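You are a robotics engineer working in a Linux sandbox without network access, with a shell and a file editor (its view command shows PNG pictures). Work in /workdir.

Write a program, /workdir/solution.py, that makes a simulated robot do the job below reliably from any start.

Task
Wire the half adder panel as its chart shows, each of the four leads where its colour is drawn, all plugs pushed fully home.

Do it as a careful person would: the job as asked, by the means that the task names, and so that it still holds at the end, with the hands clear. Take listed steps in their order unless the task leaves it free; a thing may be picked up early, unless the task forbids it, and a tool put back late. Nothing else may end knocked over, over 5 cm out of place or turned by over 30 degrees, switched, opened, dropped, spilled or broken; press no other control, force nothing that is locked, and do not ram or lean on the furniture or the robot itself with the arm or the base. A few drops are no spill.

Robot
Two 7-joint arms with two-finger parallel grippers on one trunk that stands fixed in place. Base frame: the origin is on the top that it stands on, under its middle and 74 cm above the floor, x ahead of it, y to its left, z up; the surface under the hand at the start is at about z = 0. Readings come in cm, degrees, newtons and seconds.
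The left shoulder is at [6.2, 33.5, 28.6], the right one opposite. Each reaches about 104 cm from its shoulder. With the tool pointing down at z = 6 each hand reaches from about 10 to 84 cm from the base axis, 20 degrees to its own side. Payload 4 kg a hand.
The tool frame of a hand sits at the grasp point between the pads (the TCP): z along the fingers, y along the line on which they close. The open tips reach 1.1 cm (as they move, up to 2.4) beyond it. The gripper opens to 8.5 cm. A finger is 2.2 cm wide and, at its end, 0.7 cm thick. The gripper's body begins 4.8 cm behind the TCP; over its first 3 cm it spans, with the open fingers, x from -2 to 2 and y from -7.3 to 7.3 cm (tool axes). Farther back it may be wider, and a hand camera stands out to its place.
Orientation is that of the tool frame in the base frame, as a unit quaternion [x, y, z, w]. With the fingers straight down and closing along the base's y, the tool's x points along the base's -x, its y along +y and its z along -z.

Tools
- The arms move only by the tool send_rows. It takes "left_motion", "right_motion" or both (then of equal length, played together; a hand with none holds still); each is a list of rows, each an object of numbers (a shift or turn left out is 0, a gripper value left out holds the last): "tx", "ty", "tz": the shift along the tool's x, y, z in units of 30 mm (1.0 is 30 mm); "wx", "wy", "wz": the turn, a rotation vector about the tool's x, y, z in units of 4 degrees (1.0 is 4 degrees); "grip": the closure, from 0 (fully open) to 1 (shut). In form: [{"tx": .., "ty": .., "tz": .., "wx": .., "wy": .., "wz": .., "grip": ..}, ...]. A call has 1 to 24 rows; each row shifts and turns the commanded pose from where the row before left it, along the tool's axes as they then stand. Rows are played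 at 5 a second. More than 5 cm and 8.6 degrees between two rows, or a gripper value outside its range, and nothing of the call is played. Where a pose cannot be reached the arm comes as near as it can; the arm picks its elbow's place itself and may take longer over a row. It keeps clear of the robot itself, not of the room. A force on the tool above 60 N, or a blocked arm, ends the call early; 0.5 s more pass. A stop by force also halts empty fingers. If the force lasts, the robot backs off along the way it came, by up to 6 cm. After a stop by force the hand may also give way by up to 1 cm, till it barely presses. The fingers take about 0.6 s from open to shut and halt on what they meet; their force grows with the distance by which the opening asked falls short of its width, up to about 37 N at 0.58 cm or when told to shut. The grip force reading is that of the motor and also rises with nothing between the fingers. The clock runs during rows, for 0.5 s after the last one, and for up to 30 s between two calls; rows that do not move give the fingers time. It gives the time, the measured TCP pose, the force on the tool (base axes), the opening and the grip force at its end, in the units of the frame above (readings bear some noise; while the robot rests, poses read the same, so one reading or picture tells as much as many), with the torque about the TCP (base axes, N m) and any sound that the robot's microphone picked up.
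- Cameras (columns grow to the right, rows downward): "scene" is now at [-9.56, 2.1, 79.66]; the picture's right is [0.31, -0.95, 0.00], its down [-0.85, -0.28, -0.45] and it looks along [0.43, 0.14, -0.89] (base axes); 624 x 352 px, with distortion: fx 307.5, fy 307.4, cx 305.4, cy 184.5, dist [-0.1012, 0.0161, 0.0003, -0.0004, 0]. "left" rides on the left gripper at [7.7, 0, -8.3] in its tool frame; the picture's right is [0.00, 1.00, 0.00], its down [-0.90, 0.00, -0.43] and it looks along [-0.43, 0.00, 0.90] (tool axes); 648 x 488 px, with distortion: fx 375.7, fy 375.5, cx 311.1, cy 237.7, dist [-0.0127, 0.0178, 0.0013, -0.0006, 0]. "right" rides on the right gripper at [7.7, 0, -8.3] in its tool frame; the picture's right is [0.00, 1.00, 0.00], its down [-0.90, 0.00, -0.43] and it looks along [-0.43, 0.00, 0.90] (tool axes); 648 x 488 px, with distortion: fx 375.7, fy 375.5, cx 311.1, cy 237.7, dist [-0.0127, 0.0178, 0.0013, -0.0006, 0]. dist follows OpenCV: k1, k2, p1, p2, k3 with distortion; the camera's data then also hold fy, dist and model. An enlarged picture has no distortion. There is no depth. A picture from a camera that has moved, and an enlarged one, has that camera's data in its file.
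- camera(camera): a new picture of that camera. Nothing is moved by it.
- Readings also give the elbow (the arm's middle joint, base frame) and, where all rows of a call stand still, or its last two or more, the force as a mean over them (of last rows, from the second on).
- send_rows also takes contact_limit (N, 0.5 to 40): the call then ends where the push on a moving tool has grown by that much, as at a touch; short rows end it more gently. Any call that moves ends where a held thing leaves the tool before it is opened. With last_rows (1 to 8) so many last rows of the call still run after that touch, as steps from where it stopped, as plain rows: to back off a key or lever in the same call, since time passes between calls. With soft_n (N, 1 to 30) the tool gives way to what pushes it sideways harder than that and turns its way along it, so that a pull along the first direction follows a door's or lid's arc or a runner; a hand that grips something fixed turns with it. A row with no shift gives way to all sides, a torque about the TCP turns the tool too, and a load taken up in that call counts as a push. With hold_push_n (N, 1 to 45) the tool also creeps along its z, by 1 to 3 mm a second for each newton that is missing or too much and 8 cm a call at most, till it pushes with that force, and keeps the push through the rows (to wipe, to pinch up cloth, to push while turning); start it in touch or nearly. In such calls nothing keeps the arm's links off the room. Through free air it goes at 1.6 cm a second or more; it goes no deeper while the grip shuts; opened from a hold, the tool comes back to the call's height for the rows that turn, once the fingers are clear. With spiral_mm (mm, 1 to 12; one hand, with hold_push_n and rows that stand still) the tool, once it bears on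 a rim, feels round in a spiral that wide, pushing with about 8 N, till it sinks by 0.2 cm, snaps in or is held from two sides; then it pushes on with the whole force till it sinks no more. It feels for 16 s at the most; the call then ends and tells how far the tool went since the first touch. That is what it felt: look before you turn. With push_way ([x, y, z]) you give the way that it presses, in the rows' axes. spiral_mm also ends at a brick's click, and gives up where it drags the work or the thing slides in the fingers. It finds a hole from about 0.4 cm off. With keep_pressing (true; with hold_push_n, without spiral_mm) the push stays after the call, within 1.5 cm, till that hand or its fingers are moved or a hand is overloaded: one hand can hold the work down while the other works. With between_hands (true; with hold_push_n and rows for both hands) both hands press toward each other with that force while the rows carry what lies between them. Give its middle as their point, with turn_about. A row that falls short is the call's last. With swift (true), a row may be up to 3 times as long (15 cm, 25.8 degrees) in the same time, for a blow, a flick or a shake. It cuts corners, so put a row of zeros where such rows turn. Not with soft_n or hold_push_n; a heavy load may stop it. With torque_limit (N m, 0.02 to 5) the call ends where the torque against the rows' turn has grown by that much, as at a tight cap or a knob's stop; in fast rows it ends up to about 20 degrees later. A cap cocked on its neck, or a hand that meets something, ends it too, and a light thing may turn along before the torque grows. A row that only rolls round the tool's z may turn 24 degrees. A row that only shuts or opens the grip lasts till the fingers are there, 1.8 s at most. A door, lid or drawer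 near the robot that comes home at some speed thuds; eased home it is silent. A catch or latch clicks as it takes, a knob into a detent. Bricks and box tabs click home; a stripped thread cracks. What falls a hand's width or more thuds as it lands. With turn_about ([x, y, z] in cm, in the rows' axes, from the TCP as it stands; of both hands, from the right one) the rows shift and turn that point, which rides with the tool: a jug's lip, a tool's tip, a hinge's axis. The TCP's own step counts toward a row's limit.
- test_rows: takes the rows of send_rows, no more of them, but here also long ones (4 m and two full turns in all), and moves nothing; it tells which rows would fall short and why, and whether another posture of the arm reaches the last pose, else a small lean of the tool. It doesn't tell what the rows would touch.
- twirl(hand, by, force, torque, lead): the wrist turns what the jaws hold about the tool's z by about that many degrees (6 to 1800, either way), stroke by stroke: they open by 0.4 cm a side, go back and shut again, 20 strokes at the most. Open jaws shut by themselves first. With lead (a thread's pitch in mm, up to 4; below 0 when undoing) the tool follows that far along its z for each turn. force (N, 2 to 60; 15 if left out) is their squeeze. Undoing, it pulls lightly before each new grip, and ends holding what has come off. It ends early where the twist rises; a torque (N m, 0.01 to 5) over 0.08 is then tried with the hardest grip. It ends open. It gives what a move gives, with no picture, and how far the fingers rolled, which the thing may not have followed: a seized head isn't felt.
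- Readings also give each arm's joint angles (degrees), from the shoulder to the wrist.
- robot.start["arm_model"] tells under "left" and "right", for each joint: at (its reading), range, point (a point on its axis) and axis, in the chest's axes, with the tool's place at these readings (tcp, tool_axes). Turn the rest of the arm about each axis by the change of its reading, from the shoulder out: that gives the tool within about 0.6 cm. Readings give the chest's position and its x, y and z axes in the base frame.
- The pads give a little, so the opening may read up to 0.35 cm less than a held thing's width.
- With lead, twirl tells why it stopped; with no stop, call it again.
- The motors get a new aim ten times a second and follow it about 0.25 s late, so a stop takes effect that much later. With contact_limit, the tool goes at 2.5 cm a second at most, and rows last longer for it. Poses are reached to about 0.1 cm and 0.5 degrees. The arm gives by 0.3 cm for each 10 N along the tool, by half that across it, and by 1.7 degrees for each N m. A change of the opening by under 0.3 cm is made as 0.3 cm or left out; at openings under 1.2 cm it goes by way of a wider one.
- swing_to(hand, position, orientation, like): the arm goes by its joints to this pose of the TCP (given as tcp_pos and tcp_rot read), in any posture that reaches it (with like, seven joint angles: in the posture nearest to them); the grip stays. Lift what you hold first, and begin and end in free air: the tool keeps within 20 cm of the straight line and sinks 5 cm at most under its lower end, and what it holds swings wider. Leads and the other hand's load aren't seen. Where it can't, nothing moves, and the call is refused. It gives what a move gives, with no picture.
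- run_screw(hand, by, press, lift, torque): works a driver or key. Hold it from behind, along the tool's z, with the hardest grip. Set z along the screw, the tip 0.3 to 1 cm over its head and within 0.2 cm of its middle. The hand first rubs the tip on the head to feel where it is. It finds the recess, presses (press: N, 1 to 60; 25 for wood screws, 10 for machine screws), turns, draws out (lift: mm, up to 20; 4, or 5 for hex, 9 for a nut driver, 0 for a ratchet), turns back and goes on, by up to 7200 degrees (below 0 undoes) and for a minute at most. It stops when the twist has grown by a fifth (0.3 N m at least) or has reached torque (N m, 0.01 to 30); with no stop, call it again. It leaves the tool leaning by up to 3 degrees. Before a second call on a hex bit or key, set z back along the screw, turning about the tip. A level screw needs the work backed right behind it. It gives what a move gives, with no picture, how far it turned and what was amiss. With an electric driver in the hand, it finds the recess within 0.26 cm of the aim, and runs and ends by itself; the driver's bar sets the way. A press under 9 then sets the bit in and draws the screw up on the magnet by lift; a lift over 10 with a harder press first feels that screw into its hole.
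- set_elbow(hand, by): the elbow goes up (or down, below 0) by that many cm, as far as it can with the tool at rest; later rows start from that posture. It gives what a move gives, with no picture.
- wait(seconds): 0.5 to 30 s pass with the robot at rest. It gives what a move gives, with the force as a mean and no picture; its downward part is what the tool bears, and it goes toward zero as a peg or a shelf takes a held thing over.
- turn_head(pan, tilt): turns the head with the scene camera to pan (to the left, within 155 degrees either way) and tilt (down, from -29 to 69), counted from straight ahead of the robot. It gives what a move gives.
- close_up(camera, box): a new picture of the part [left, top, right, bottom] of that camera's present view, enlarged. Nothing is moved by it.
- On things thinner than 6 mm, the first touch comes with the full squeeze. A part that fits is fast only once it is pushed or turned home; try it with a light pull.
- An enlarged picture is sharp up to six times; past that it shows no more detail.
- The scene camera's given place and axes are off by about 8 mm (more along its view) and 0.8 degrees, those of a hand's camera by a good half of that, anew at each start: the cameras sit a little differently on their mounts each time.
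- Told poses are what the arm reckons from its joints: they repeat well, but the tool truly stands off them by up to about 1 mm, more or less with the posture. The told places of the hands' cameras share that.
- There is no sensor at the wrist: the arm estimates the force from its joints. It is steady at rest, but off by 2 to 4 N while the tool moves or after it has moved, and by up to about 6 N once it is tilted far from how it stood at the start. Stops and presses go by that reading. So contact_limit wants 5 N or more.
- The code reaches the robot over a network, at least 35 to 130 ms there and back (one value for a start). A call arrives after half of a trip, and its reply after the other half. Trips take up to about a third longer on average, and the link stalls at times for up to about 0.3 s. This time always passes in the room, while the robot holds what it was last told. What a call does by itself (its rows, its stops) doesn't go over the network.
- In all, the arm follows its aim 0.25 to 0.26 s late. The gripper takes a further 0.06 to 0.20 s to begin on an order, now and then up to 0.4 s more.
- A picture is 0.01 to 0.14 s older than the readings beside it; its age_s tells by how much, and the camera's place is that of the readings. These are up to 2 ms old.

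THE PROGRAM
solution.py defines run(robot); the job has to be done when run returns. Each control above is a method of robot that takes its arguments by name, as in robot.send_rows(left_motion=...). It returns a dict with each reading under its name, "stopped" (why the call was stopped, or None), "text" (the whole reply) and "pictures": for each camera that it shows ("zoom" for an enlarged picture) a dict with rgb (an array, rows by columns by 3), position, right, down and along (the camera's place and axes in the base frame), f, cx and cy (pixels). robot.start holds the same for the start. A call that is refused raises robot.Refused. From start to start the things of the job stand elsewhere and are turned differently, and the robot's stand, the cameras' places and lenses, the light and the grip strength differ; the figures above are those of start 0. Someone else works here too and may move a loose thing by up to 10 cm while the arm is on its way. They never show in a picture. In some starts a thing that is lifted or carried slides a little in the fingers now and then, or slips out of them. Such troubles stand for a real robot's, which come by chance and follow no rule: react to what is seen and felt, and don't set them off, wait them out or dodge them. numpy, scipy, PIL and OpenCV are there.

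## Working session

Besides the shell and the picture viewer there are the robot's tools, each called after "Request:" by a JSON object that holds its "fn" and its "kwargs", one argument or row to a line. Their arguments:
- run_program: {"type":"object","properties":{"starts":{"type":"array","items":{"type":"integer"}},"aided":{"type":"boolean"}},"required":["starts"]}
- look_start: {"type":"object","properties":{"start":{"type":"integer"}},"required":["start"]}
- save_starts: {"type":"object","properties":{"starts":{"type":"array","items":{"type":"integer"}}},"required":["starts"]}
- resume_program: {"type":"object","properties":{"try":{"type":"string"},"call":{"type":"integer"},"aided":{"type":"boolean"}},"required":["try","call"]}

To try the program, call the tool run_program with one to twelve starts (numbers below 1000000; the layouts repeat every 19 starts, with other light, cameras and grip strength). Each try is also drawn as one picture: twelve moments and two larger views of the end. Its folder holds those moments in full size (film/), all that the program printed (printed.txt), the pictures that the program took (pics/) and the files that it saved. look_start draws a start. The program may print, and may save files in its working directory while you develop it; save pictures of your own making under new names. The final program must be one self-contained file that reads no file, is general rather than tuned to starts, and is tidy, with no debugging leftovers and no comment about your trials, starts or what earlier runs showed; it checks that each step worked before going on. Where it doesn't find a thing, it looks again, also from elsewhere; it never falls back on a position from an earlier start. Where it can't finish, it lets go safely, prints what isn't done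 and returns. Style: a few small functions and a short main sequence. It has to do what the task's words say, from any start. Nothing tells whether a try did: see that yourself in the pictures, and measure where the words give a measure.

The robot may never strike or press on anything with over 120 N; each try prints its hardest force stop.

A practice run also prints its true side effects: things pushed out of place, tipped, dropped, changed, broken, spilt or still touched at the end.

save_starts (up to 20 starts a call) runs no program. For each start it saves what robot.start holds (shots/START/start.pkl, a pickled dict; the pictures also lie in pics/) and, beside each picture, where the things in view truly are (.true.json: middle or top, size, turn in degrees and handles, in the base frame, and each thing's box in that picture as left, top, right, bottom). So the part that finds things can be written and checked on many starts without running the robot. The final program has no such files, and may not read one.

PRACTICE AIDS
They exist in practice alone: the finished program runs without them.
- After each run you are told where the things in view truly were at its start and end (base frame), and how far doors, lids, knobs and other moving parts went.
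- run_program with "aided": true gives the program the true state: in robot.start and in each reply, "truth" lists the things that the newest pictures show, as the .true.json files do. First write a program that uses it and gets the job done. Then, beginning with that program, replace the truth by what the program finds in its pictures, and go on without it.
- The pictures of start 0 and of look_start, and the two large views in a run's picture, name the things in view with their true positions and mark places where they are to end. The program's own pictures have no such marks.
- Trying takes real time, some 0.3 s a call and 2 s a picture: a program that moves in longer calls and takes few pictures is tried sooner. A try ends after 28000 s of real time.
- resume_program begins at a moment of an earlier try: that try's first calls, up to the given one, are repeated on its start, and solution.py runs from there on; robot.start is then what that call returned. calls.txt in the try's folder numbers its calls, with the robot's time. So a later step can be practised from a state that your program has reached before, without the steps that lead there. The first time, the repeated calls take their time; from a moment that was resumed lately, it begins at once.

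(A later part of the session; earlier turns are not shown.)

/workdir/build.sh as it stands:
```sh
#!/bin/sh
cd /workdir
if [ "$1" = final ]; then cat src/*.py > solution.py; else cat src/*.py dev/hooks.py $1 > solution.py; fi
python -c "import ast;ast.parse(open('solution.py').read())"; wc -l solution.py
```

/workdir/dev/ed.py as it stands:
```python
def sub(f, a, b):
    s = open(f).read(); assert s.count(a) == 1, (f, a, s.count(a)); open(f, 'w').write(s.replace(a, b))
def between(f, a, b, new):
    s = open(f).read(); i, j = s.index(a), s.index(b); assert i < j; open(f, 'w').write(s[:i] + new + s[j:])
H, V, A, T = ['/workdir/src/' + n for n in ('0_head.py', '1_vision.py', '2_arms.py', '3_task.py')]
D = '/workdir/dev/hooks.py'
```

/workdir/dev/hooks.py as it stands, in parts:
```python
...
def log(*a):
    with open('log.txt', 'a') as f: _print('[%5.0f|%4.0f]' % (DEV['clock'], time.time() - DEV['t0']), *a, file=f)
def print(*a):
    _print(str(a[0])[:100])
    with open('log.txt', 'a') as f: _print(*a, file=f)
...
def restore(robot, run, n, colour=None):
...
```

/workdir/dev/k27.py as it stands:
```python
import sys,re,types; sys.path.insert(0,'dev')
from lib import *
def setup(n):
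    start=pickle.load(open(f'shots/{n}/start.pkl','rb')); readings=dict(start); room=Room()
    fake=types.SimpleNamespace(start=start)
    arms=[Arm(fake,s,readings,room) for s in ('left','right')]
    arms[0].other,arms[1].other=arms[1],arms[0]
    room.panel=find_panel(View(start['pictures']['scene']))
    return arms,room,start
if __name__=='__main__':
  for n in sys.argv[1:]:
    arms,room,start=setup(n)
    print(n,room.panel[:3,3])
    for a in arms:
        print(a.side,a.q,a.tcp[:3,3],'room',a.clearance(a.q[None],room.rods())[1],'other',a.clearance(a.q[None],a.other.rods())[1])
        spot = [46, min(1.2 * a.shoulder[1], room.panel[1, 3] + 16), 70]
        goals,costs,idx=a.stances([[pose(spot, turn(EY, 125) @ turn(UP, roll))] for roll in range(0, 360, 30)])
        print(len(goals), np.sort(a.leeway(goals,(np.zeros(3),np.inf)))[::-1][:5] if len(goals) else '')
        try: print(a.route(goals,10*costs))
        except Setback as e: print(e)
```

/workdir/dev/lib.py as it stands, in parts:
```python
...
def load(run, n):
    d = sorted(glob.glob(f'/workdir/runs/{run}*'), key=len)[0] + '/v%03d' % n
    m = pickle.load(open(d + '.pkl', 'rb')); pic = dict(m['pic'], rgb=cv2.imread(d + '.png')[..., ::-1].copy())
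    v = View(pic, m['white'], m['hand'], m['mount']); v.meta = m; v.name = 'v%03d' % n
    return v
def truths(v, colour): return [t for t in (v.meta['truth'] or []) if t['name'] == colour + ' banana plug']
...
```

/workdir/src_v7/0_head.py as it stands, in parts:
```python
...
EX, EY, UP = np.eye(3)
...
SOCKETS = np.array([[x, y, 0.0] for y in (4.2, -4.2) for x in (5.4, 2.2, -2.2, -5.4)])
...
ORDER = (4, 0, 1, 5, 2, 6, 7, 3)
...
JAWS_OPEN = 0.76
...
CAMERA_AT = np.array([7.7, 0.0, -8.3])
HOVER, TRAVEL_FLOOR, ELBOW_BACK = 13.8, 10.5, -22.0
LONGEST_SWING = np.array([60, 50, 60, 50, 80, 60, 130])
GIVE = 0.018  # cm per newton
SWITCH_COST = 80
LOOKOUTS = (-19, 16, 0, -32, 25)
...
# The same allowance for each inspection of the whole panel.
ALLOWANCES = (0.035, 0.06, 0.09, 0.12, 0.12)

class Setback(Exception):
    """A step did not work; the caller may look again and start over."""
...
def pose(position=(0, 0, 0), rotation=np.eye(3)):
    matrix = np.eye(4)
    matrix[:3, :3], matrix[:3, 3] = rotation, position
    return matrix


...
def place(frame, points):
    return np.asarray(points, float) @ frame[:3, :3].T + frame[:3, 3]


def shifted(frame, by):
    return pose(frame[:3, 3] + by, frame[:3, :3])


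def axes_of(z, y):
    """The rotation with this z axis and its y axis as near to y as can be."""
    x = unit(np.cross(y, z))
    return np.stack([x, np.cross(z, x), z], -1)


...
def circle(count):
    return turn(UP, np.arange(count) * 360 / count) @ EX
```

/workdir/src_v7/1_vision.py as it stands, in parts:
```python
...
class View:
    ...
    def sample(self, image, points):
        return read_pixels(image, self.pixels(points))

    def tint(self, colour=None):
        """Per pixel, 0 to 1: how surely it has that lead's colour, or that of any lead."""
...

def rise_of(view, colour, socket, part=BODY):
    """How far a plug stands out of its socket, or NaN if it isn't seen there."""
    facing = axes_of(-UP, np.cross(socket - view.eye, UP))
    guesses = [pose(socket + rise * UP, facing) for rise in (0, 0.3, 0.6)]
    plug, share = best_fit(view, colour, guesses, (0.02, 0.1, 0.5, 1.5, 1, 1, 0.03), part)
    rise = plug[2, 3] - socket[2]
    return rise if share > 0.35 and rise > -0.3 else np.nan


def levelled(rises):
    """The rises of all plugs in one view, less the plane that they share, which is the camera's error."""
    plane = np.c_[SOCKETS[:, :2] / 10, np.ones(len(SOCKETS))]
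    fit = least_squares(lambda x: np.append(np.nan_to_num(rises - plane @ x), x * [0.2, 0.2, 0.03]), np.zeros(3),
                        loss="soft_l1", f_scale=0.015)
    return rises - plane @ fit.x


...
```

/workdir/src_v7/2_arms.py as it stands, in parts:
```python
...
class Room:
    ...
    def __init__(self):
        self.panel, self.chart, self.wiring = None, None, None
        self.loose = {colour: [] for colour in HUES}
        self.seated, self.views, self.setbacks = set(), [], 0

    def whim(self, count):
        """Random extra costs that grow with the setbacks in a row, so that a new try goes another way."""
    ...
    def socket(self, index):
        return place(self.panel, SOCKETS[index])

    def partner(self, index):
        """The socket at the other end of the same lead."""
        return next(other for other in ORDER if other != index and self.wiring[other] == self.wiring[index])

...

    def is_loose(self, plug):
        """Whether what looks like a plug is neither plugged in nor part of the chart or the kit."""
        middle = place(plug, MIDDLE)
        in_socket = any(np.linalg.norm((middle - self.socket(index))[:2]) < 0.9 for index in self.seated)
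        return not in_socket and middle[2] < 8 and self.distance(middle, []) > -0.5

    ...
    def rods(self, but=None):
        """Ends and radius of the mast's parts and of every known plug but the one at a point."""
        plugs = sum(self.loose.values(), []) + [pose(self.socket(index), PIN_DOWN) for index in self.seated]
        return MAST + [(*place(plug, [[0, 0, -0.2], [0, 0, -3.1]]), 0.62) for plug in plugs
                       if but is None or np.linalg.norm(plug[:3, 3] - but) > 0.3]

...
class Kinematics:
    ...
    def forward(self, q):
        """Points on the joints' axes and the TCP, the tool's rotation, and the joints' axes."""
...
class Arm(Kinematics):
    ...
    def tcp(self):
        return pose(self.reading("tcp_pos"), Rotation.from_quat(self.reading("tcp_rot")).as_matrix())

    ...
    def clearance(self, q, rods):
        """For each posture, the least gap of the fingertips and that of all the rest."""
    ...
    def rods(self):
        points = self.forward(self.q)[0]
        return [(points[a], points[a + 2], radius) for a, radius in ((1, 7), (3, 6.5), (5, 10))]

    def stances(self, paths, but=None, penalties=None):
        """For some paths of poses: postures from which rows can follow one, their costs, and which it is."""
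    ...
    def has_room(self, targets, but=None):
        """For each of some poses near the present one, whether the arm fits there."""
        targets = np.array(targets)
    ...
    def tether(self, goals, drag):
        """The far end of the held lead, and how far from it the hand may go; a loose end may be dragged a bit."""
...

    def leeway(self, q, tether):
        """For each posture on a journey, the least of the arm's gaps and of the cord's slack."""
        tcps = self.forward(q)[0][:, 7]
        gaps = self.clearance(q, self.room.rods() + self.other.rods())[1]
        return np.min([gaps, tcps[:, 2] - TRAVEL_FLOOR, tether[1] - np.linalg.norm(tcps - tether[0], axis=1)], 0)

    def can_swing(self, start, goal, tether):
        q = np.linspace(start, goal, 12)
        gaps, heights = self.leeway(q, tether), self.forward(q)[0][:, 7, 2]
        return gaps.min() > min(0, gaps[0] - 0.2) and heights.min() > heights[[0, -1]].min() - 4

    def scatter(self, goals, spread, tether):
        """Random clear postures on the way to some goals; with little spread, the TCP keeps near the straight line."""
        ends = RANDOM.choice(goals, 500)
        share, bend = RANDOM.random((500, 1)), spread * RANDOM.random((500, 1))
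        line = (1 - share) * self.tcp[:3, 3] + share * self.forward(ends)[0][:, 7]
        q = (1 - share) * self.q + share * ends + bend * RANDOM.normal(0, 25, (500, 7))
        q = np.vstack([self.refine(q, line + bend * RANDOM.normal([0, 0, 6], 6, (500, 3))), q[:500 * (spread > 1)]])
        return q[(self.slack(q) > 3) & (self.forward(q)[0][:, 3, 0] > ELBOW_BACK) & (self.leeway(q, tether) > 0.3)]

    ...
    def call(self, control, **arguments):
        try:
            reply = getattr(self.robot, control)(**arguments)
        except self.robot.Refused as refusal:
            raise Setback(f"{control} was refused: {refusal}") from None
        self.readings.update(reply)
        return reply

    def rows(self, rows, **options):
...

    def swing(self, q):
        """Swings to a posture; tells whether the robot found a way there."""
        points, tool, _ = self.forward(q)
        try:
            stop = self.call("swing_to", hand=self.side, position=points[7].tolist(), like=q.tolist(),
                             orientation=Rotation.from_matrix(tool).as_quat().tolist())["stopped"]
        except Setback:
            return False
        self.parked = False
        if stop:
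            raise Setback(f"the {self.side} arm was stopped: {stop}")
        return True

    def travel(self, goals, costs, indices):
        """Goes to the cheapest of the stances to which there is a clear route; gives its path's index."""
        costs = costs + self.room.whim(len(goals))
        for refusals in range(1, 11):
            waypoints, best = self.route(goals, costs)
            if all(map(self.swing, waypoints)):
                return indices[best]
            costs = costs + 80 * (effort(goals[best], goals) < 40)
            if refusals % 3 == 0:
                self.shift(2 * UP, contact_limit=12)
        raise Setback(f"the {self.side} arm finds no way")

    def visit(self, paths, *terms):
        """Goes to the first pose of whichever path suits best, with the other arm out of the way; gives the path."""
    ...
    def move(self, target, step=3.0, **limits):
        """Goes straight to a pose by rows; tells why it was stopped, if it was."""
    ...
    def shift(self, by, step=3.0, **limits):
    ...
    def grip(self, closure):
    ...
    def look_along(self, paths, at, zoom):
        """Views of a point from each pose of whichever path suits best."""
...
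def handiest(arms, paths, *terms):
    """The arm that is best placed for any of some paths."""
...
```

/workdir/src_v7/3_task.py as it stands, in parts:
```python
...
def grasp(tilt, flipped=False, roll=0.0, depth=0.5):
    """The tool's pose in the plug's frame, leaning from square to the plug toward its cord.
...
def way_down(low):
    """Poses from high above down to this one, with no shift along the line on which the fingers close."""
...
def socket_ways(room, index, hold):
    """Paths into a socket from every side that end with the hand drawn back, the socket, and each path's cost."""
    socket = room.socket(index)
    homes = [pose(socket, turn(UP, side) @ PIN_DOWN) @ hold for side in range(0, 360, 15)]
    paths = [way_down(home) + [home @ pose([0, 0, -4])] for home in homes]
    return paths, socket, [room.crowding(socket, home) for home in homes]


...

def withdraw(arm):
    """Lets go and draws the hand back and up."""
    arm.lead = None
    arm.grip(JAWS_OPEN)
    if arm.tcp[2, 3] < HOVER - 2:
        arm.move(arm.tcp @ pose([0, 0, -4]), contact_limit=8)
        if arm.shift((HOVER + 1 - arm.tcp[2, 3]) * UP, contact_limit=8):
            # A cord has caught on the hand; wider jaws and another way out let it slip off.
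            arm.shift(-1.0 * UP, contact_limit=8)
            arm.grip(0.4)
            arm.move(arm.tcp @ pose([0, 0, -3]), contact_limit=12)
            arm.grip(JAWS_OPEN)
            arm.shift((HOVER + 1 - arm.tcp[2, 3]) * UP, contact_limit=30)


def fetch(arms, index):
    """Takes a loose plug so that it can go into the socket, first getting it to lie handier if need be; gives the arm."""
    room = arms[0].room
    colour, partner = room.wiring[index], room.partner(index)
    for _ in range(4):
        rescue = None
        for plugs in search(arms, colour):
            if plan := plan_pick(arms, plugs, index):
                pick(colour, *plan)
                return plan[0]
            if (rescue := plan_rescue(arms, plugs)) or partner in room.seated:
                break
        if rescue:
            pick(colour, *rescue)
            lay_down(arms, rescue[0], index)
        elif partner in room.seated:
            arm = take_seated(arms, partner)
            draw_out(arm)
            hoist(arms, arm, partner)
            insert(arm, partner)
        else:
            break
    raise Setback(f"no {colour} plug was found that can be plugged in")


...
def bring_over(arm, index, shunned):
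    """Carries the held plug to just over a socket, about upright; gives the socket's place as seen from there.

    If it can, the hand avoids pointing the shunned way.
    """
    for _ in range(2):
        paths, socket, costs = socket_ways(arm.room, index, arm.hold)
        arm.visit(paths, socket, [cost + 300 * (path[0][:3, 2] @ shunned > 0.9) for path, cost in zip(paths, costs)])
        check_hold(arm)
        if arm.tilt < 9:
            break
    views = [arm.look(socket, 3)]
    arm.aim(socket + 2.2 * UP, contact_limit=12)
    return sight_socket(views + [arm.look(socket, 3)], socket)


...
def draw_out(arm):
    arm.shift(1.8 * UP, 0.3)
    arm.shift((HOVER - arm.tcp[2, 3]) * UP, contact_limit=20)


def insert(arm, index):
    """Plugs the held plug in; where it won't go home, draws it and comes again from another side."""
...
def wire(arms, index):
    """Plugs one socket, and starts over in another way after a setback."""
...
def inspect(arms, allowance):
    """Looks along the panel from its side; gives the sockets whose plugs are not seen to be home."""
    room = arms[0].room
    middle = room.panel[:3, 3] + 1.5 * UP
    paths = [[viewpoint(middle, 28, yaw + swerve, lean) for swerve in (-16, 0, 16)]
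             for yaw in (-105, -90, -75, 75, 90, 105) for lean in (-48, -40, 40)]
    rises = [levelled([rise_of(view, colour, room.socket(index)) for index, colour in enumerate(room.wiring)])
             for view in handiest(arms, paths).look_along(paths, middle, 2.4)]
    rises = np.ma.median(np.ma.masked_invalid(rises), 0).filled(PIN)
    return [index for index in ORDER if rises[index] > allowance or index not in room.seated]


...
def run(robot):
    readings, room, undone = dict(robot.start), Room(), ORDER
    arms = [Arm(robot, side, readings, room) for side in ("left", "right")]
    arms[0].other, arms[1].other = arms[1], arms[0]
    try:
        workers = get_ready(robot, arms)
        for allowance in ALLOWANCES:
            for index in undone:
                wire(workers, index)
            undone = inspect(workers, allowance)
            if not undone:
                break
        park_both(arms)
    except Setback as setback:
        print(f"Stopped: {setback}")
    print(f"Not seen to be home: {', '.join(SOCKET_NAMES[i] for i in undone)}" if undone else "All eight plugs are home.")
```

```bash
cd /workdir; cat > /tmp/e1.py <<'E'
exec(open('/workdir/dev/ed.py').read())
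sub(H,'HOVER, TRAVEL_FLOOR, ELBOW_BACK = 13.8, 10.5, -22.0\n','HOVER, TRAVEL_FLOOR, ARCH, ELBOW_BACK = 13.8, 10.5, 19.0, -22.0\n')
sub(H,'LONGEST_SWING = np.array([60, 50, 60, 50, 80, 60, 130])\n','LONGEST_SWING = np.array([60, 50, 60, 50, 80, 60, 130])\nSWING_PIECE = 30\n')
sub(H,'ALLOWANCES = (0.035, 0.06, 0.09, 0.12, 0.12)','ALLOWANCES = (0.035, 0.05, 0.07, 0.09, 0.12, 0.12)')
sub(A,'self.seated, self.views, self.setbacks = set(), [], 0\n','self.seated, self.views, self.setbacks = set(), [], 0\n        self.popped = False  # Whether a plug was heard to leave its socket unasked.\n')
sub(A,'''    def is_loose(self, plug):''','''    def floor(self, points):
        """How low a hand may travel over some points: a lead that is plugged in at both ends may arch high."""
        feet = np.reshape([self.socket(index) for index in self.seated if self.partner(index) in self.seated], (-1, 3))
        nearest = np.linalg.norm((points[..., None, :] - feet)[..., :2], axis=-1).min(-1, initial=np.inf)
        return np.clip(ARCH + 10 - nearest, TRAVEL_FLOOR, ARCH)

    def is_loose(self, plug):''')
between(A,'    def leeway(self, q, tether):','    def scatter(self','''    def leeway(self, q, tether):
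        """For postures on a journey: the least of the arm's gaps and the cord's slack, and the height over the floor."""
        tcps = self.forward(q)[0][:, 7]
        gaps = self.clearance(q, self.room.rods() + self.other.rods())[1]
        return np.minimum(gaps, tether[1] - np.linalg.norm(tcps - tether[0], axis=1)), tcps[:, 2] - self.room.floor(tcps)

    def can_swing(self, start, goal, tether):
        q = np.linspace(start, goal, 12)
        (gaps, spare), heights = self.leeway(q, tether), self.forward(q)[0][:, 7, 2]
        return (gaps.min() > min(0, gaps[0] - 0.2) and spare.min() > min(0, spare[[0, -1]].min() - 0.2)
                and heights.min() > heights[[0, -1]].min() - 4)

''')
sub(A,'''        return q[(self.slack(q) > 3) & (self.forward(q)[0][:, 3, 0] > ELBOW_BACK) & (self.leeway(q, tether) > 0.3)]''',
'''        q = q[(self.slack(q) > 3) & (self.forward(q)[0][:, 3, 0] > ELBOW_BACK)]
        return q[np.minimum(*self.leeway(q, tether)) > 0.3]''')
sub(A,'''        self.readings.update(reply)
''','''        self.readings.update(reply)
        self.room.popped |= "pop" in (reply.get("heard") or "")
''')
between(A,'    def swing(self, q):','    def travel(self','''    def swing(self, goal):
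        """Swings to a posture, in pieces that leave the robot no cause for a detour; tells whether it got there."""
        for q in np.linspace(self.q, goal, 2 + int(np.abs(goal - self.q).max() / SWING_PIECE))[1:]:
            points, tool, _ = self.forward(q)
            try:
                stop = self.call("swing_to", hand=self.side, position=points[7].tolist(), like=q.tolist(),
                                 orientation=Rotation.from_matrix(tool).as_quat().tolist())["stopped"]
            except Setback:
                return False
            self.parked = False
            if stop:
                raise Setback(f"the {self.side} arm was stopped: {stop}")
        return True

''')
sub(T,'''    """Paths into a socket from every side that end with the hand drawn back, the socket, and each path's cost."""
''','''    """Paths from over the cords into a socket and back from its plug, one for each side; the socket; their costs."""
''')
sub(T,'''    paths = [way_down(home) + [home @ pose([0, 0, -4])] for home in homes]
''','''    top = max(HOVER, room.floor(socket) + 2)
    paths = [[shifted(home, (top - home[2, 3]) * UP), *way_down(home), home @ pose([0, 0, -4])] for home in homes]
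''')
sub(T,'''        arm.visit(paths, socket, [cost + 300 * (path[0][:3, 2] @ shunned > 0.9) for path, cost in zip(paths, costs)])
''','''        costs = [cost + 300 * (path[0][:3, 2] @ shunned > 0.9) for path, cost in zip(paths, costs)]
        arm.move(arm.visit(paths, socket, costs)[1], contact_limit=12)
''')
between(T,'def withdraw(arm):','def fetch(','''def ways_out(arm):
    """Paths up and away: the straight one, then some with the hand upright, so that a cord slips off its links."""
    hand = arm.tcp
    tops = [shifted(hand, max(height - hand[2, 3], 0) * UP) for height in (ARCH + 1, ARCH - 2, HOVER + 1)]
    yield [next((top for top in tops if arm.has_room([top])[0]), tops[-1])]
    upright = pose(hand[:3, 3] + UP, axes_of(-UP, hand[:3, 1]))
    for side in sorted(circle(4) @ upright[:3, :3].T, key=lambda side: side @ hand[:3, 2]):
        path = [upright, shifted(upright, 10 * (side + UP))]
        if arm.has_room(path).all():
            yield path


def withdraw(arm):
    """Lets go and takes the hand back and up; if a cord has caught on it, slackens that and goes another way."""
    arm.lead = None
    arm.grip(JAWS_OPEN)
    if arm.tcp[2, 3] < HOVER - 2:
        arm.move(arm.tcp @ pose([0, 0, -4]), contact_limit=8)
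    slack = arm.tcp
    for path in ways_out(arm):
        if not any(arm.move(target, contact_limit=7) for target in path):
            return
        arm.move(slack, contact_limit=12)


''')
sub(T,'''    arm.shift(1.8 * UP, 0.3)
    arm.shift((HOVER''','''    popped = arm.room.popped
    arm.shift(1.8 * UP, 0.3)
    arm.room.popped = popped
    arm.shift((HOVER''')
sub(T,'''    rises = [levelled([rise_of(view, colour, room.socket(index)) for index, colour in enumerate(room.wiring)])
             for view in handiest(arms, paths).look_along(paths, middle, 2.4)]
''','''    views, room.popped = handiest(arms, paths).look_along(paths, middle, 2.4), False
    room.seated = {index for index in room.seated if any(stands(view, room.wiring[index], room.socket(index)) for view in views)}
    rises = [levelled([rise_of(view, colour, room.socket(index)) for index, colour in enumerate(room.wiring)])
             for view in views]
''')
sub(V,'''def rise_of(''','''def stands(view, colour, socket):
    """Whether a view shows a lead's colour where its plug would stand in a socket."""
    return view.sample(view.tint(colour), socket + np.linspace(0.4, 2.8, 13)[:, None] * UP).mean() > 0.45


def rise_of(''')
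sub(T,'''                wire(workers, index)
''','''                wire(workers, index)
                if room.popped:
                    break
''')
E
python /tmp/e1.py; cat > dev/k40.py <<'E'
import sys; sys.path.insert(0,'dev')
from lib import *
import re
W='red yellow blue green red blue yellow green'.split()
rows=[]
for d in sorted(glob.glob('runs/0[23]*_start*')):
    try: L=open(d+'/log.txt').read()
    except: continue
    for m in re.finditer(r'rises v(\d+)',L):
        n=int(m.group(1)); vs=[load(d[5:],k) for k in (n-2,n-1,n)]
        for i in range(8):
            s=place(vs[0].meta['panel'],SOCKETS[i])
            sh=max(v.sample(v.tint(W[i]), s+np.linspace(0.4,2.8,13)[:,None]*UP).mean() for v in vs)
            there=any(np.linalg.norm(np.array(t['centre'])-s-1.1*UP)<0.9 for v in vs for t in truths(v,W[i]))
            rows.append((there,round(float(sh),2),d[5:],n,i))
print(len(rows)); print(sorted(r for r in rows if r[0])[:12]); print(sorted(r for r in rows if not r[0])[::-1][:12])
E
python dev/k40.py
```

```text
304
[(True, 0.59, '023_start26', 262, 2), (True, 0.66, '034_start38', 169, 2), (True, 0.67, '034_start46', 195, 1), (True, 0.69, '034_start17', 471, 2), (True, 0.69, '034_start46', 199, 2), (True, 0.7, '034_start17', 183, 2), (True, 0.72, '034_start46', 195, 2), (True, 0.74, '034_start46', 199, 1), (True, 0.75, '023_start37', 238, 1), (True, 0.76, '023_start31', 184, 1), (True, 0.77, '023_start19', 226, 2), (True, 0.77, '023_start20', 197, 0)]
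[(False, 0.93, '034_start17', 471, 0), (False, 0.08, '023_start23', 165, 4), (False, 0.0, '034_start21', 233, 1), (False, 0.0, '034_start21', 187, 0), (False, 0.0, '034_start17', 471, 4), (False, 0.0, '034_start17', 183, 4), (False, 0.0, '034_start17', 183, 0), (False, 0.0, '023_start26', 262, 0), (False, 0.0, '023_start26', 220, 4)]
```

```bash
cd /workdir; sed -i 's/\[:, None\] \* UP).mean() > 0.45/[:, None] * UP).mean() > 0.3/' src/1_vision.py; cat > dev/k41.py <<'E'
import sys; sys.path.insert(0,'dev')
from k27 import *
from multiprocessing import Pool
W='red yellow blue green red blue yellow green'.split()
def job(n):
    arms,room,start=setup(n); room.wiring=W
    ch=[pickle.load(open(f,'rb')) for f in [d+'/v012.pkl' for d in sorted(glob.glob('runs/0[123]*_start*')) if int(d.split('start')[1])%19==n and glob.glob(d+'/v012.pkl')][-1:]]
    room.panel,room.chart=ch[0]['panel'],ch[0].get('chart')
    out='%2d y=%5.1f '%(n,room.panel[1,3])
    for k,i in enumerate(ORDER):
        room.seated=set(ORDER[:k]); s=''
        if k<2: continue
        for a in arms:
            p,so,c=socket_ways(room,i,grasp(45))
            g1=a.stances([x[1:] for x in p],so,c); g2=a.stances(p,so,c)
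            s+='%2d/%2d %3.0f/%3.0f '%(len(set(g1[2])),len(set(g2[2])),g1[1].min(initial=999),g2[1].min(initial=999))
        out+='|'+s
    return out
with Pool(4) as P:
    for o in P.imap(job,range(19)): print(o,flush=True)
E
nproc; time python dev/k41.py
```

```text
2
 0 y= 13.0 | 6/ 6  25/ 25  7/ 7  25/ 26 | 7/ 7  26/ 26  9/ 8  26/ 27 | 8/ 8  13/ 13 10/10  13/ 14 |11/11  14/ 14 10/ 9  15/ 15 | 5/ 5  28/ 28  4/ 3  28/ 28 | 6/ 6  32/ 32  8/ 8  30/ 39 
 1 y= 12.9 | 5/ 5  25/ 25  7/ 7  25/ 26 | 7/ 7  26/ 26 10/ 8  26/ 27 | 7/ 7  13/ 13  9/ 9  13/ 14 |10/10  14/ 14  9/ 8  15/ 15 | 5/ 5  28/ 28  4/ 3  28/ 28 | 6/ 6  33/ 32  8/ 8  30/ 36 
 2 y= 28.0 | 3/ 3  29/ 29  5/ 5  26/ 26 | 5/ 5  26/ 26  6/ 6  27/ 28 | 5/ 5  23/ 23  7/ 7  14/ 17 |10/10  15/ 14  8/ 8  15/ 16 | 5/ 5  28/ 28  6/ 6  28/ 29 | 3/ 3 127/126  5/ 5  34/ 37 
 3 y= 13.0 | 5/ 5  25/ 25  7/ 7  25/ 26 | 7/ 7  26/ 26  9/ 8  26/ 27 | 8/ 8  13/ 13 10/ 9  13/ 14 |11/11  14/ 14 10/ 9  15/ 15 | 5/ 5  28/ 28  4/ 3  28/ 28 | 6/ 6  32/ 32  8/ 8  30/ 39 
 4 y= 13.0 | 5/ 5  25/ 25  7/ 7  25/ 26 | 7/ 7  26/ 26  9/ 8  26/ 27 | 7/ 7  13/ 13  9/ 9  13/ 14 |10/10  14/ 14  9/ 8  15/ 15 | 5/ 5  28/ 28  4/ 3  28/ 28 | 6/ 6  32/ 32  8/ 8  30/ 39 
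 5 y= 13.0 | 6/ 6  25/ 25  7/ 7  25/ 26 | 8/ 8  26/ 26  9/ 8  26/ 27 | 8/ 8  13/ 13 10/10  13/ 14 |11/11  14/ 14 10/ 9  15/ 15 | 5/ 5  28/ 28  4/ 3  28/ 28 | 6/ 6  32/ 32  8/ 8  30/ 39 
 6 y= 12.9 | 5/ 5  25/ 25  7/ 7  25/ 26 | 7/ 7  26/ 26  9/ 8  26/ 27 | 7/ 7  13/ 13  9/ 9  13/ 14 |10/10  14/ 14  9/ 8  15/ 15 | 5/ 5  28/ 28  4/ 2  28/ 28 | 6/ 6  33/ 32  7/ 7  30/ 39 
 7 y= 13.0 | 6/ 6  25/ 25  7/ 7  25/ 26 | 8/ 8  26/ 26 10/ 8  26/ 27 | 8/ 8  13/ 13 10/10  13/ 14 |11/11  14/ 14 10/ 9  15/ 15 | 5/ 5  28/ 28  4/ 3  28/ 28 | 6/ 6  33/ 32  8/ 8  30/ 39 
 8 y= 13.0 | 4/ 4  26/ 26  5/ 5  35/ 35 | 3/ 3  26/ 26  2/ 2  37/ 38 | 5/ 5  16/ 16  6/ 5  24/ 23 | 7/ 7  14/ 14  5/ 5  26/ 26 | 2/ 2 120/120  3/ 3  39/ 39 | 2/ 2 335/335  3/ 3  62/ 63 
 9 y= 13.0 | 5/ 5  25/ 25  7/ 7  25/ 26 | 7/ 7  26/ 26  9/ 8  26/ 27 | 8/ 8  13/ 13 10/10  13/ 14 |11/11  14/ 14 10/ 9  15/ 15 | 5/ 5  28/ 28  4/ 3  28/ 28 | 6/ 6  32/ 32  8/ 8  30/ 39 
10 y= 13.0 | 5/ 5  25/ 25  7/ 7  25/ 26 | 7/ 7  26/ 26  9/ 8  26/ 27 | 8/ 8  13/ 13  9/ 9  13/ 14 |11/11  14/ 14 10/ 9  15/ 15 | 5/ 5  28/ 28  4/ 3  28/ 28 | 6/ 6  32/ 32  8/ 8  30/ 39 
11 y= 13.0 | 5/ 5  25/ 25  7/ 7  25/ 26 | 7/ 7  26/ 26  9/ 8  26/ 27 | 8/ 8  13/ 13  9/ 9  13/ 14 |11/11  14/ 14  9/ 8  15/ 15 | 5/ 5  28/ 28  4/ 3  28/ 28 | 6/ 6  32/ 32  8/ 8  30/ 38 
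12 y= 13.0 | 5/ 5  25/ 25  7/ 7  25/ 26 | 7/ 7  26/ 26  9/ 8  26/ 27 | 8/ 8  13/ 13 10/10  13/ 14 |11/11  14/ 14 10/ 9  15/ 15 | 5/ 5  28/ 28  4/ 3  28/ 28 | 6/ 6  32/ 32  8/ 8  30/ 39 
13 y= 12.9 | 5/ 5  25/ 25  7/ 7  25/ 26 | 7/ 7  26/ 26 10/ 8  26/ 27 | 7/ 7  13/ 13  9/ 9  13/ 14 |10/10  14/ 14  9/ 8  15/ 15 | 5/ 5  28/ 28  4/ 3  28/ 28 | 6/ 6  33/ 32  8/ 8  30/ 39 
14 y= 13.0 | 5/ 5  25/ 25  7/ 7  25/ 26 | 7/ 7  26/ 26  9/ 8  26/ 27 | 8/ 8  13/ 13 10/10  13/ 14 |11/11  14/ 14 10/ 9  15/ 15 | 5/ 5  28/ 28  4/ 3  28/ 28 | 6/ 6  32/ 32  8/ 8  30/ 39 
15 y= 23.0 | 3/ 3  29/ 29  6/ 6  25/ 27 | 6/ 6  26/ 26  7/ 7  26/ 27 | 6/ 6  16/ 16  7/ 8  14/ 18 |10/10  15/ 14 10/ 9  15/ 15 | 5/ 5  28/ 28  8/ 8  28/ 30 | 4/ 4  82/ 82  5/ 5  31/ 34 
16 y= 13.0 | 5/ 5  25/ 25  7/ 7  25/ 26 | 7/ 7  26/ 26  9/ 8  26/ 27 | 7/ 7  13/ 13  9/ 9  13/ 14 |10/10  14/ 14  9/ 8  15/ 15 | 5/ 5  28/ 28  4/ 2  28/ 28 | 6/ 6  32/ 32  7/ 7  30/ 39 
17 y= 13.0 | 6/ 6  25/ 25  7/ 7  25/ 26 | 8/ 8  26/ 26  9/ 8  26/ 27 | 8/ 8  13/ 13 10/10  13/ 14 |11/11  14/ 14 10/ 9  15/ 15 | 5/ 5  28/ 28  4/ 3  28/ 28 | 6/ 6  33/ 32  8/ 8  30/ 39 
18 y= 33.0 | 1/ 1  94/ 94  4/ 4  30/ 26 | 4/ 4  27/ 27  5/ 5  26/ 31 | 4/ 4  59/ 59  6/ 6  16/ 32 | 8/ 8  15/ 14  7/ 7  15/ 21 | 3/ 3  54/ 54  5/ 5  29/ 33 | 1/ 1 836/836  3/ 3  99/105 
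real	1m57.169s
user	3m46.786s
sys	0m3.653s
```

```bash
cd /workdir; cat > dev/x_snag3.py <<'E'

def run(robot):
    arms, a, room = restore(robot, '034_start17', 72)
    log(a.side, a.tcp[:3, 3], room.seated)
    a.move(shifted(a.tcp, -2.2 * UP) @ pose([0, 0, 4]), contact_limit=12)
    withdraw(a); log(a.tcp, room.popped)
    log(inspect(arms, 0.035), room.seated)
    wire(arms, 1)
E
./build.sh dev/x_snag3.py
```

```text
1586 solution.py
```

Request:
{"fn": "resume_program", "kwargs": {
  "try": "034_start17",
  "call": 291,
  "aided": true
}}

```text
start 17: the program ran to its end; ended at 754 s after 177 calls; force stops 0; side effects: none; picture: runs/040_start17/film.png
truly, at the start (base frame, cm): red patch lead middle [25.7, 8.2, 4.6]; red banana plug middle [16.4, 8.3, 0.6], turned -80.0 degrees; red banana plug middle [17.1, 4.4, 0.6], turned -80.0 degrees; yellow patch lead middle [30.5, 30.5, 0.3]; yellow banana plug middle [19.8, 28.8, 0.6], turned -70.0 degrees; yellow banana plug middle [21.1, 25.0, 0.6], turned -70.0 degrees; blue patch lead middle [25.8, 36.0, 0.3]; blue banana plug middle [15.0, 36.8, 0.6], turned -84.0 degrees; blue banana plug middle [15.4, 32.8, 0.6], turned -84.0 degrees; green patch lead middle [43.6, -9.0, 0.3]; green banana plug middle [33.3, -12.7, 0.6], turned -60.0 degrees; green banana plug middle [35.3, -16.2, 0.6], turned -60.0 degrees; half adder chart middle [62.5, 12.2, 13.3], turned -92.0 degrees; iron core middle [43.5, -29.0, 3.5], turned -85.0 degrees; thumb nut middle [35.5, -33.0, 0.8], turned 90.0 degrees; blue coil middle [27.0, -30.4, 2.3], turned -95.0 degrees
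truly, at the end (base frame, cm): red patch lead middle [34.4, 12.3, 7.1]; red banana plug middle [37.9, 8.8, 4.5], turned -149.0 degrees; red banana plug middle [37.9, 17.2, 4.6], turned -53.0 degrees; yellow patch lead middle [26.2, 16.7, 5.2]; yellow banana plug middle [19.8, 27.7, 0.6], turned 28.0 degrees; yellow banana plug middle [34.7, 17.2, 4.5], turned -15.0 degrees; blue patch lead middle [25.8, 36.0, 0.3]; blue banana plug middle [15.0, 36.8, 0.6], turned -84.0 degrees; blue banana plug middle [15.4, 32.8, 0.6], turned -84.0 degrees; green patch lead middle [43.6, -9.0, 0.3]; green banana plug middle [33.3, -12.7, 0.6], turned -60.0 degrees; green banana plug middle [35.3, -16.2, 0.6], turned -60.0 degrees; half adder chart middle [62.5, 12.2, 13.3], turned -92.0 degrees
solution.py:1563: RuntimeWarning: All-NaN slice encountered
  log(' rises', 'v%03d' % DEV['n'], '\n', R[:, 0].reshape(-1, 8), '\n  lev', np.nanmedian([levelled(x) for x in R[:, 0].reshape(-1, 8)], 0).round(3), '\n  true', R[-8:, 1]); log('NOTE undone', r, 'true', np.round(R[-8:, 1], 1))
```

```bash
cd /workdir; d=$(ls -d runs/* | tail -1); cat $d/log.txt | cut -c1-200; tail -5 $d/printed.txt
```

```text
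[    0|   8] right [33.11 17.13 11.21] {0, 4}
[  484|  25]   STOP right send_rows stopped in row 2 (right hand): the force on the tool changed by as much as was asked; the commanded pose now lies on the row's line, as far along as t [ 70.9  51.9 
[  494|  44]  withdrawn F [ 0.1 -1.2  1.3]
[  494|  44] [[-1.   -0.   -0.   23.  ]
 [ 0.    1.   -0.   17.21]
 [ 0.   -0.   -1.   20.22]
 [ 0.    0.    0.    1.  ]] False
[  494|  44] inspect
[  503|  53]  travel right n 123 i 12 q [ 43.   8.  -2. 131. 115. -18.  88.] tcp [29.8  3.7 21.5]
[  509|  63]  rises v003 
 [[ 0.04   nan   nan   nan -0.02   nan   nan   nan]
 [ 0.07   nan   nan   nan  0.02   nan   nan   nan]
 [ 0.04   nan   nan   nan -0.     nan   nan   nan]] 
  lev [ 0. nan nan nan -0. nan nan nan] 
  true [0.1 nan nan nan 0.  nan nan nan]
[  509|  63] NOTE undone [1, 5, 2, 6, 7, 3] true [0.1 nan nan nan 0.  nan nan nan]
[  509|  63] [1, 5, 2, 6, 7, 3] {0, 4}
[  509|  63] plug_in ======== yellow 1 cpu 4
[  528|  76]  travel right n 908 i 26 q [ 14.   4.   6. 106. 157. -74. -76.] tcp [ 35.5 -17.   30.8]
[  539|  89]  travel right n 1058 i 8 q [-22. -11.  -0. 120. 163. -84. -50.] tcp [ 23.4 -30.   30.8]
[  552| 100]  travel right n 756 i 26 q [  37.   14.    1.   94.  158.  -65. -104.] tcp [35.4  2.1 30.8]
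[  558| 109]  find v010 yellow ['c=[20.92 24.95  0.59] yaw=-70.8 tilt=89.9']  TRUE [19.8, 28.8, 0.6] -70.0 90; [21.1, 25.0, 0.6] -70.0 90
[  565| 115]  travel right n 497 i 8 q [  68.   13.    0.   95.  165.  -56. -135.] tcp [18.2 14.1 31.4]
[  571| 121]  fit ['v013', 'v014', 'v015'] [0.82 0.86 0.86] c=[19.78 28.87  0.47] yaw=-70.4 tilt=89.6 d [-0.14  0.07  0.13] [-2.9 -0.4]  TRUE [19.8, 28.8, 0.6] -70.0 90
[  571| 121]  fit ['v013', 'v014', 'v015'] [0.83 0.87 0.9 ] c=[21.13 25.09  0.46] yaw=-70.6 tilt=88.8 d [-0.13 -0.04  0.22] [ 0.4 -1.1]  TRUE [21.1, 25.0, 0.6] -70.0 90
[  571| 124]  plan_pick -> ('left', 'c=[21.12 25.07  0.61] yaw=-70.6 tilt=90.0')
[  584| 130]  travel right n 574 i 5 q [ -27.  -13.   -1.   67.  158.  -75. -128.] tcp [ 46.  -39.6  70. ]
[  598| 139]   swing off [  6.1    0.64   8.54  93.14 -16.47  86.8  -23.8 ] [ -4.5   1.   -2.2  92.7 -16.4  86.8 -23.9]
[  609| 146]  travel left n 24 i 0 q [  32.   45.   44.  110.  -32.   88. -168.] tcp [28.6 23.4 13.4]
[  615| 150]  fit ['v016', 'v017'] [0.75 0.88] c=[20.75 25.16  1.04] yaw=-70.2 tilt=90.3 d [0.43 0.21 0.32] [0.4 0.3]  TRUE [21.1, 25.0, 0.6] -70.0 90
[  620| 155]  fit ['v016', 'v017', 'v018'] [0.72 0.9  0.67] c=[20.76 25.15  1.07] yaw=-70.1 tilt=90.3 d [ 0.47 -0.02 -0.05] [0.1 0.3]  TRUE [21.1, 25.0, 0.6] -70.0 90
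[  624| 158]  grip 1.25 38.0 F [ 1.2 -0.2  2.5] tcp [22.56 25.8   2.5 ]
[  629| 168]  plan_pick -> ('left', 'c=[19.77 28.83  0.61] yaw=-70.4 tilt=90.0')
[  648| 200]  travel left n 126 i 17 q [ 58.  32.  -2. 102.  31.  84.  30.] tcp [34.2 15.5 21. ]
[  653| 210]  held v019 c=[34.46 17.27 12.51] yaw=-25.7 tilt=1.1 pitch -1.1 d [ 0.05  0.27 -0.04]  TRUE [34.7, 17.3, 12.8] -14.0 0
[  658| 220]  sight_socket -> [34.33 16.63  3.33]
[  661| 227]  held v022 c=[34.35 16.69  6.22] yaw=-21.0 tilt=2.1 pitch -2.1 d [ 0.03  0.02 -0.01]  TRUE [34.6, 16.7, 6.5] -14.0 0
[  661| 227] sweep NOTE
[  678| 267]  held v023 c=[34.39 16.75  6.22] yaw=-25.5 tilt=2.2 pitch -2.2 d [-0.   -0.    0.02]  TRUE [34.7, 16.7, 6.5] -14.0 0
[  683| 281]   STOP left send_rows stopped in row 13 (left hand): the force on the tool changed by as much as was asked; the commanded pose now lies on the row's line, as far along as t [ 59.6  47.3  
[  684| 286]  held v024 c=[34.4  16.63  5.61] yaw=-28.6 tilt=1.3 pitch -1.2 d [-0.02 -0.02 -0.03]  TRUE [34.7, 16.6, 5.9] -14.0 0
[  688| 295]  held v025 c=[34.36 16.72  6.18] yaw=-19.1 tilt=2.6 pitch -2.6 d [ 0.04 -0.01  0.04]  TRUE [34.6, 16.7, 6.5] -14.0 0
[  694| 307]   STOP left send_rows stopped in row 13 (left hand): the force on the tool changed by as much as was asked; the commanded pose now lies on the row's line, as far along as t [ 59.3  47.1  
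[  695| 311]  held v026 c=[34.33 16.7   5.62] yaw=-22.9 tilt=1.9 pitch -1.9 d [-0.    0.03 -0.05]  TRUE [34.6, 16.7, 5.9] -14.0 0
[  699| 320]  held v027 c=[34.35 16.72  6.19] yaw=-21.0 tilt=2.0 pitch -2.0 d [ 0.02 -0.03  0.  ]  TRUE [34.6, 16.7, 6.5] -14.0 0
[  704| 331]   STOP left send_rows stopped in row 13 (left hand): the force on the tool changed by as much as was asked; the commanded pose now lies on the row's line, as far along as t [ 59.2  47.3  
[  705| 335]  held v028 c=[34.44 16.84  5.62] yaw=-21.1 tilt=1.8 pitch -1.8 d [-0.01  0.04  0.02]  TRUE [34.7, 16.8, 5.9] -15.0 0
[  709| 344]  held v029 c=[34.4  16.73  6.25] yaw=-15.3 tilt=1.5 pitch -1.5 d [-0.   -0.07 -0.  ]  TRUE [34.7, 16.7, 6.5] -15.0 0
[  714| 354]   STOP left send_rows stopped in row 13 (left hand): the force on the tool changed by as much as was asked; the commanded pose now lies on the row's line, as far along as t [ 59.7  47.3  
[  716| 357]  held v030 c=[34.21 16.47  5.62] yaw=-33.7 tilt=2.0 pitch -1.9 d [ 0.03  0.04 -0.01]  TRUE [34.5, 16.5, 5.9] -15.0 0
[  719| 366]  held v031 c=[34.41 16.64  6.24] yaw=-32.3 tilt=2.4 pitch -2.3 d [ 0.02 -0.01  0.03]  TRUE [34.7, 16.7, 6.6] -15.0 0
[  726| 380]  held v032 c=[34.42 17.14  5.28] yaw=-37.9 tilt=2.3 pitch -2.1 d [-0.    0.03 -0.03]  TRUE [34.7, 17.2, 5.6] -14.0 1
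[  728| 384]  entered True [ 0.03  0.42 -0.55] F [-1.1  3.1  4. ]
[  733| 394]   TEXT heard: snap snap
[  733| 394]  press 17 F [-2.8  3.1 16.8] tcp [34.21 15.3   6.1 ]
[  738| 404]  press 26 F [-2.6  4.6 25.7] tcp [34.2  15.28  6.08]
[  743| 412]  eased n 4 F [-0.6  2.3  3.5] tcp [34.2  15.35  6.11]
[  745| 417] NOTE rise -0.08 (0.0) v033
[  745| 417]   tail -0.09
[  745| 417]  release c=[34.38 17.15  4.12] yaw=-29.8 tilt=2.3 F [-0.9 -0.2  0.2]
[  754| 426]  withdrawn F [-0.2 -1.  -1.7]
solution.py:1563: RuntimeWarning: All-NaN slice encountered
  log(' rises', 'v%03d' % DEV['n'], '\n', R[:, 0].reshape(-1, 8), '\n  lev', np.nanmedian([levelled(x) for x in R[:, 0].reshape(-1, 8)], 0).round(3), '\n  true', R[-8:, 1]); log('NOTE undone', r, 'true', np.round(R[-8:, 1], 1))
```

```bash
cd /workdir; cp -r src src_v8; ./build.sh
```

```text
1578 solution.py
```

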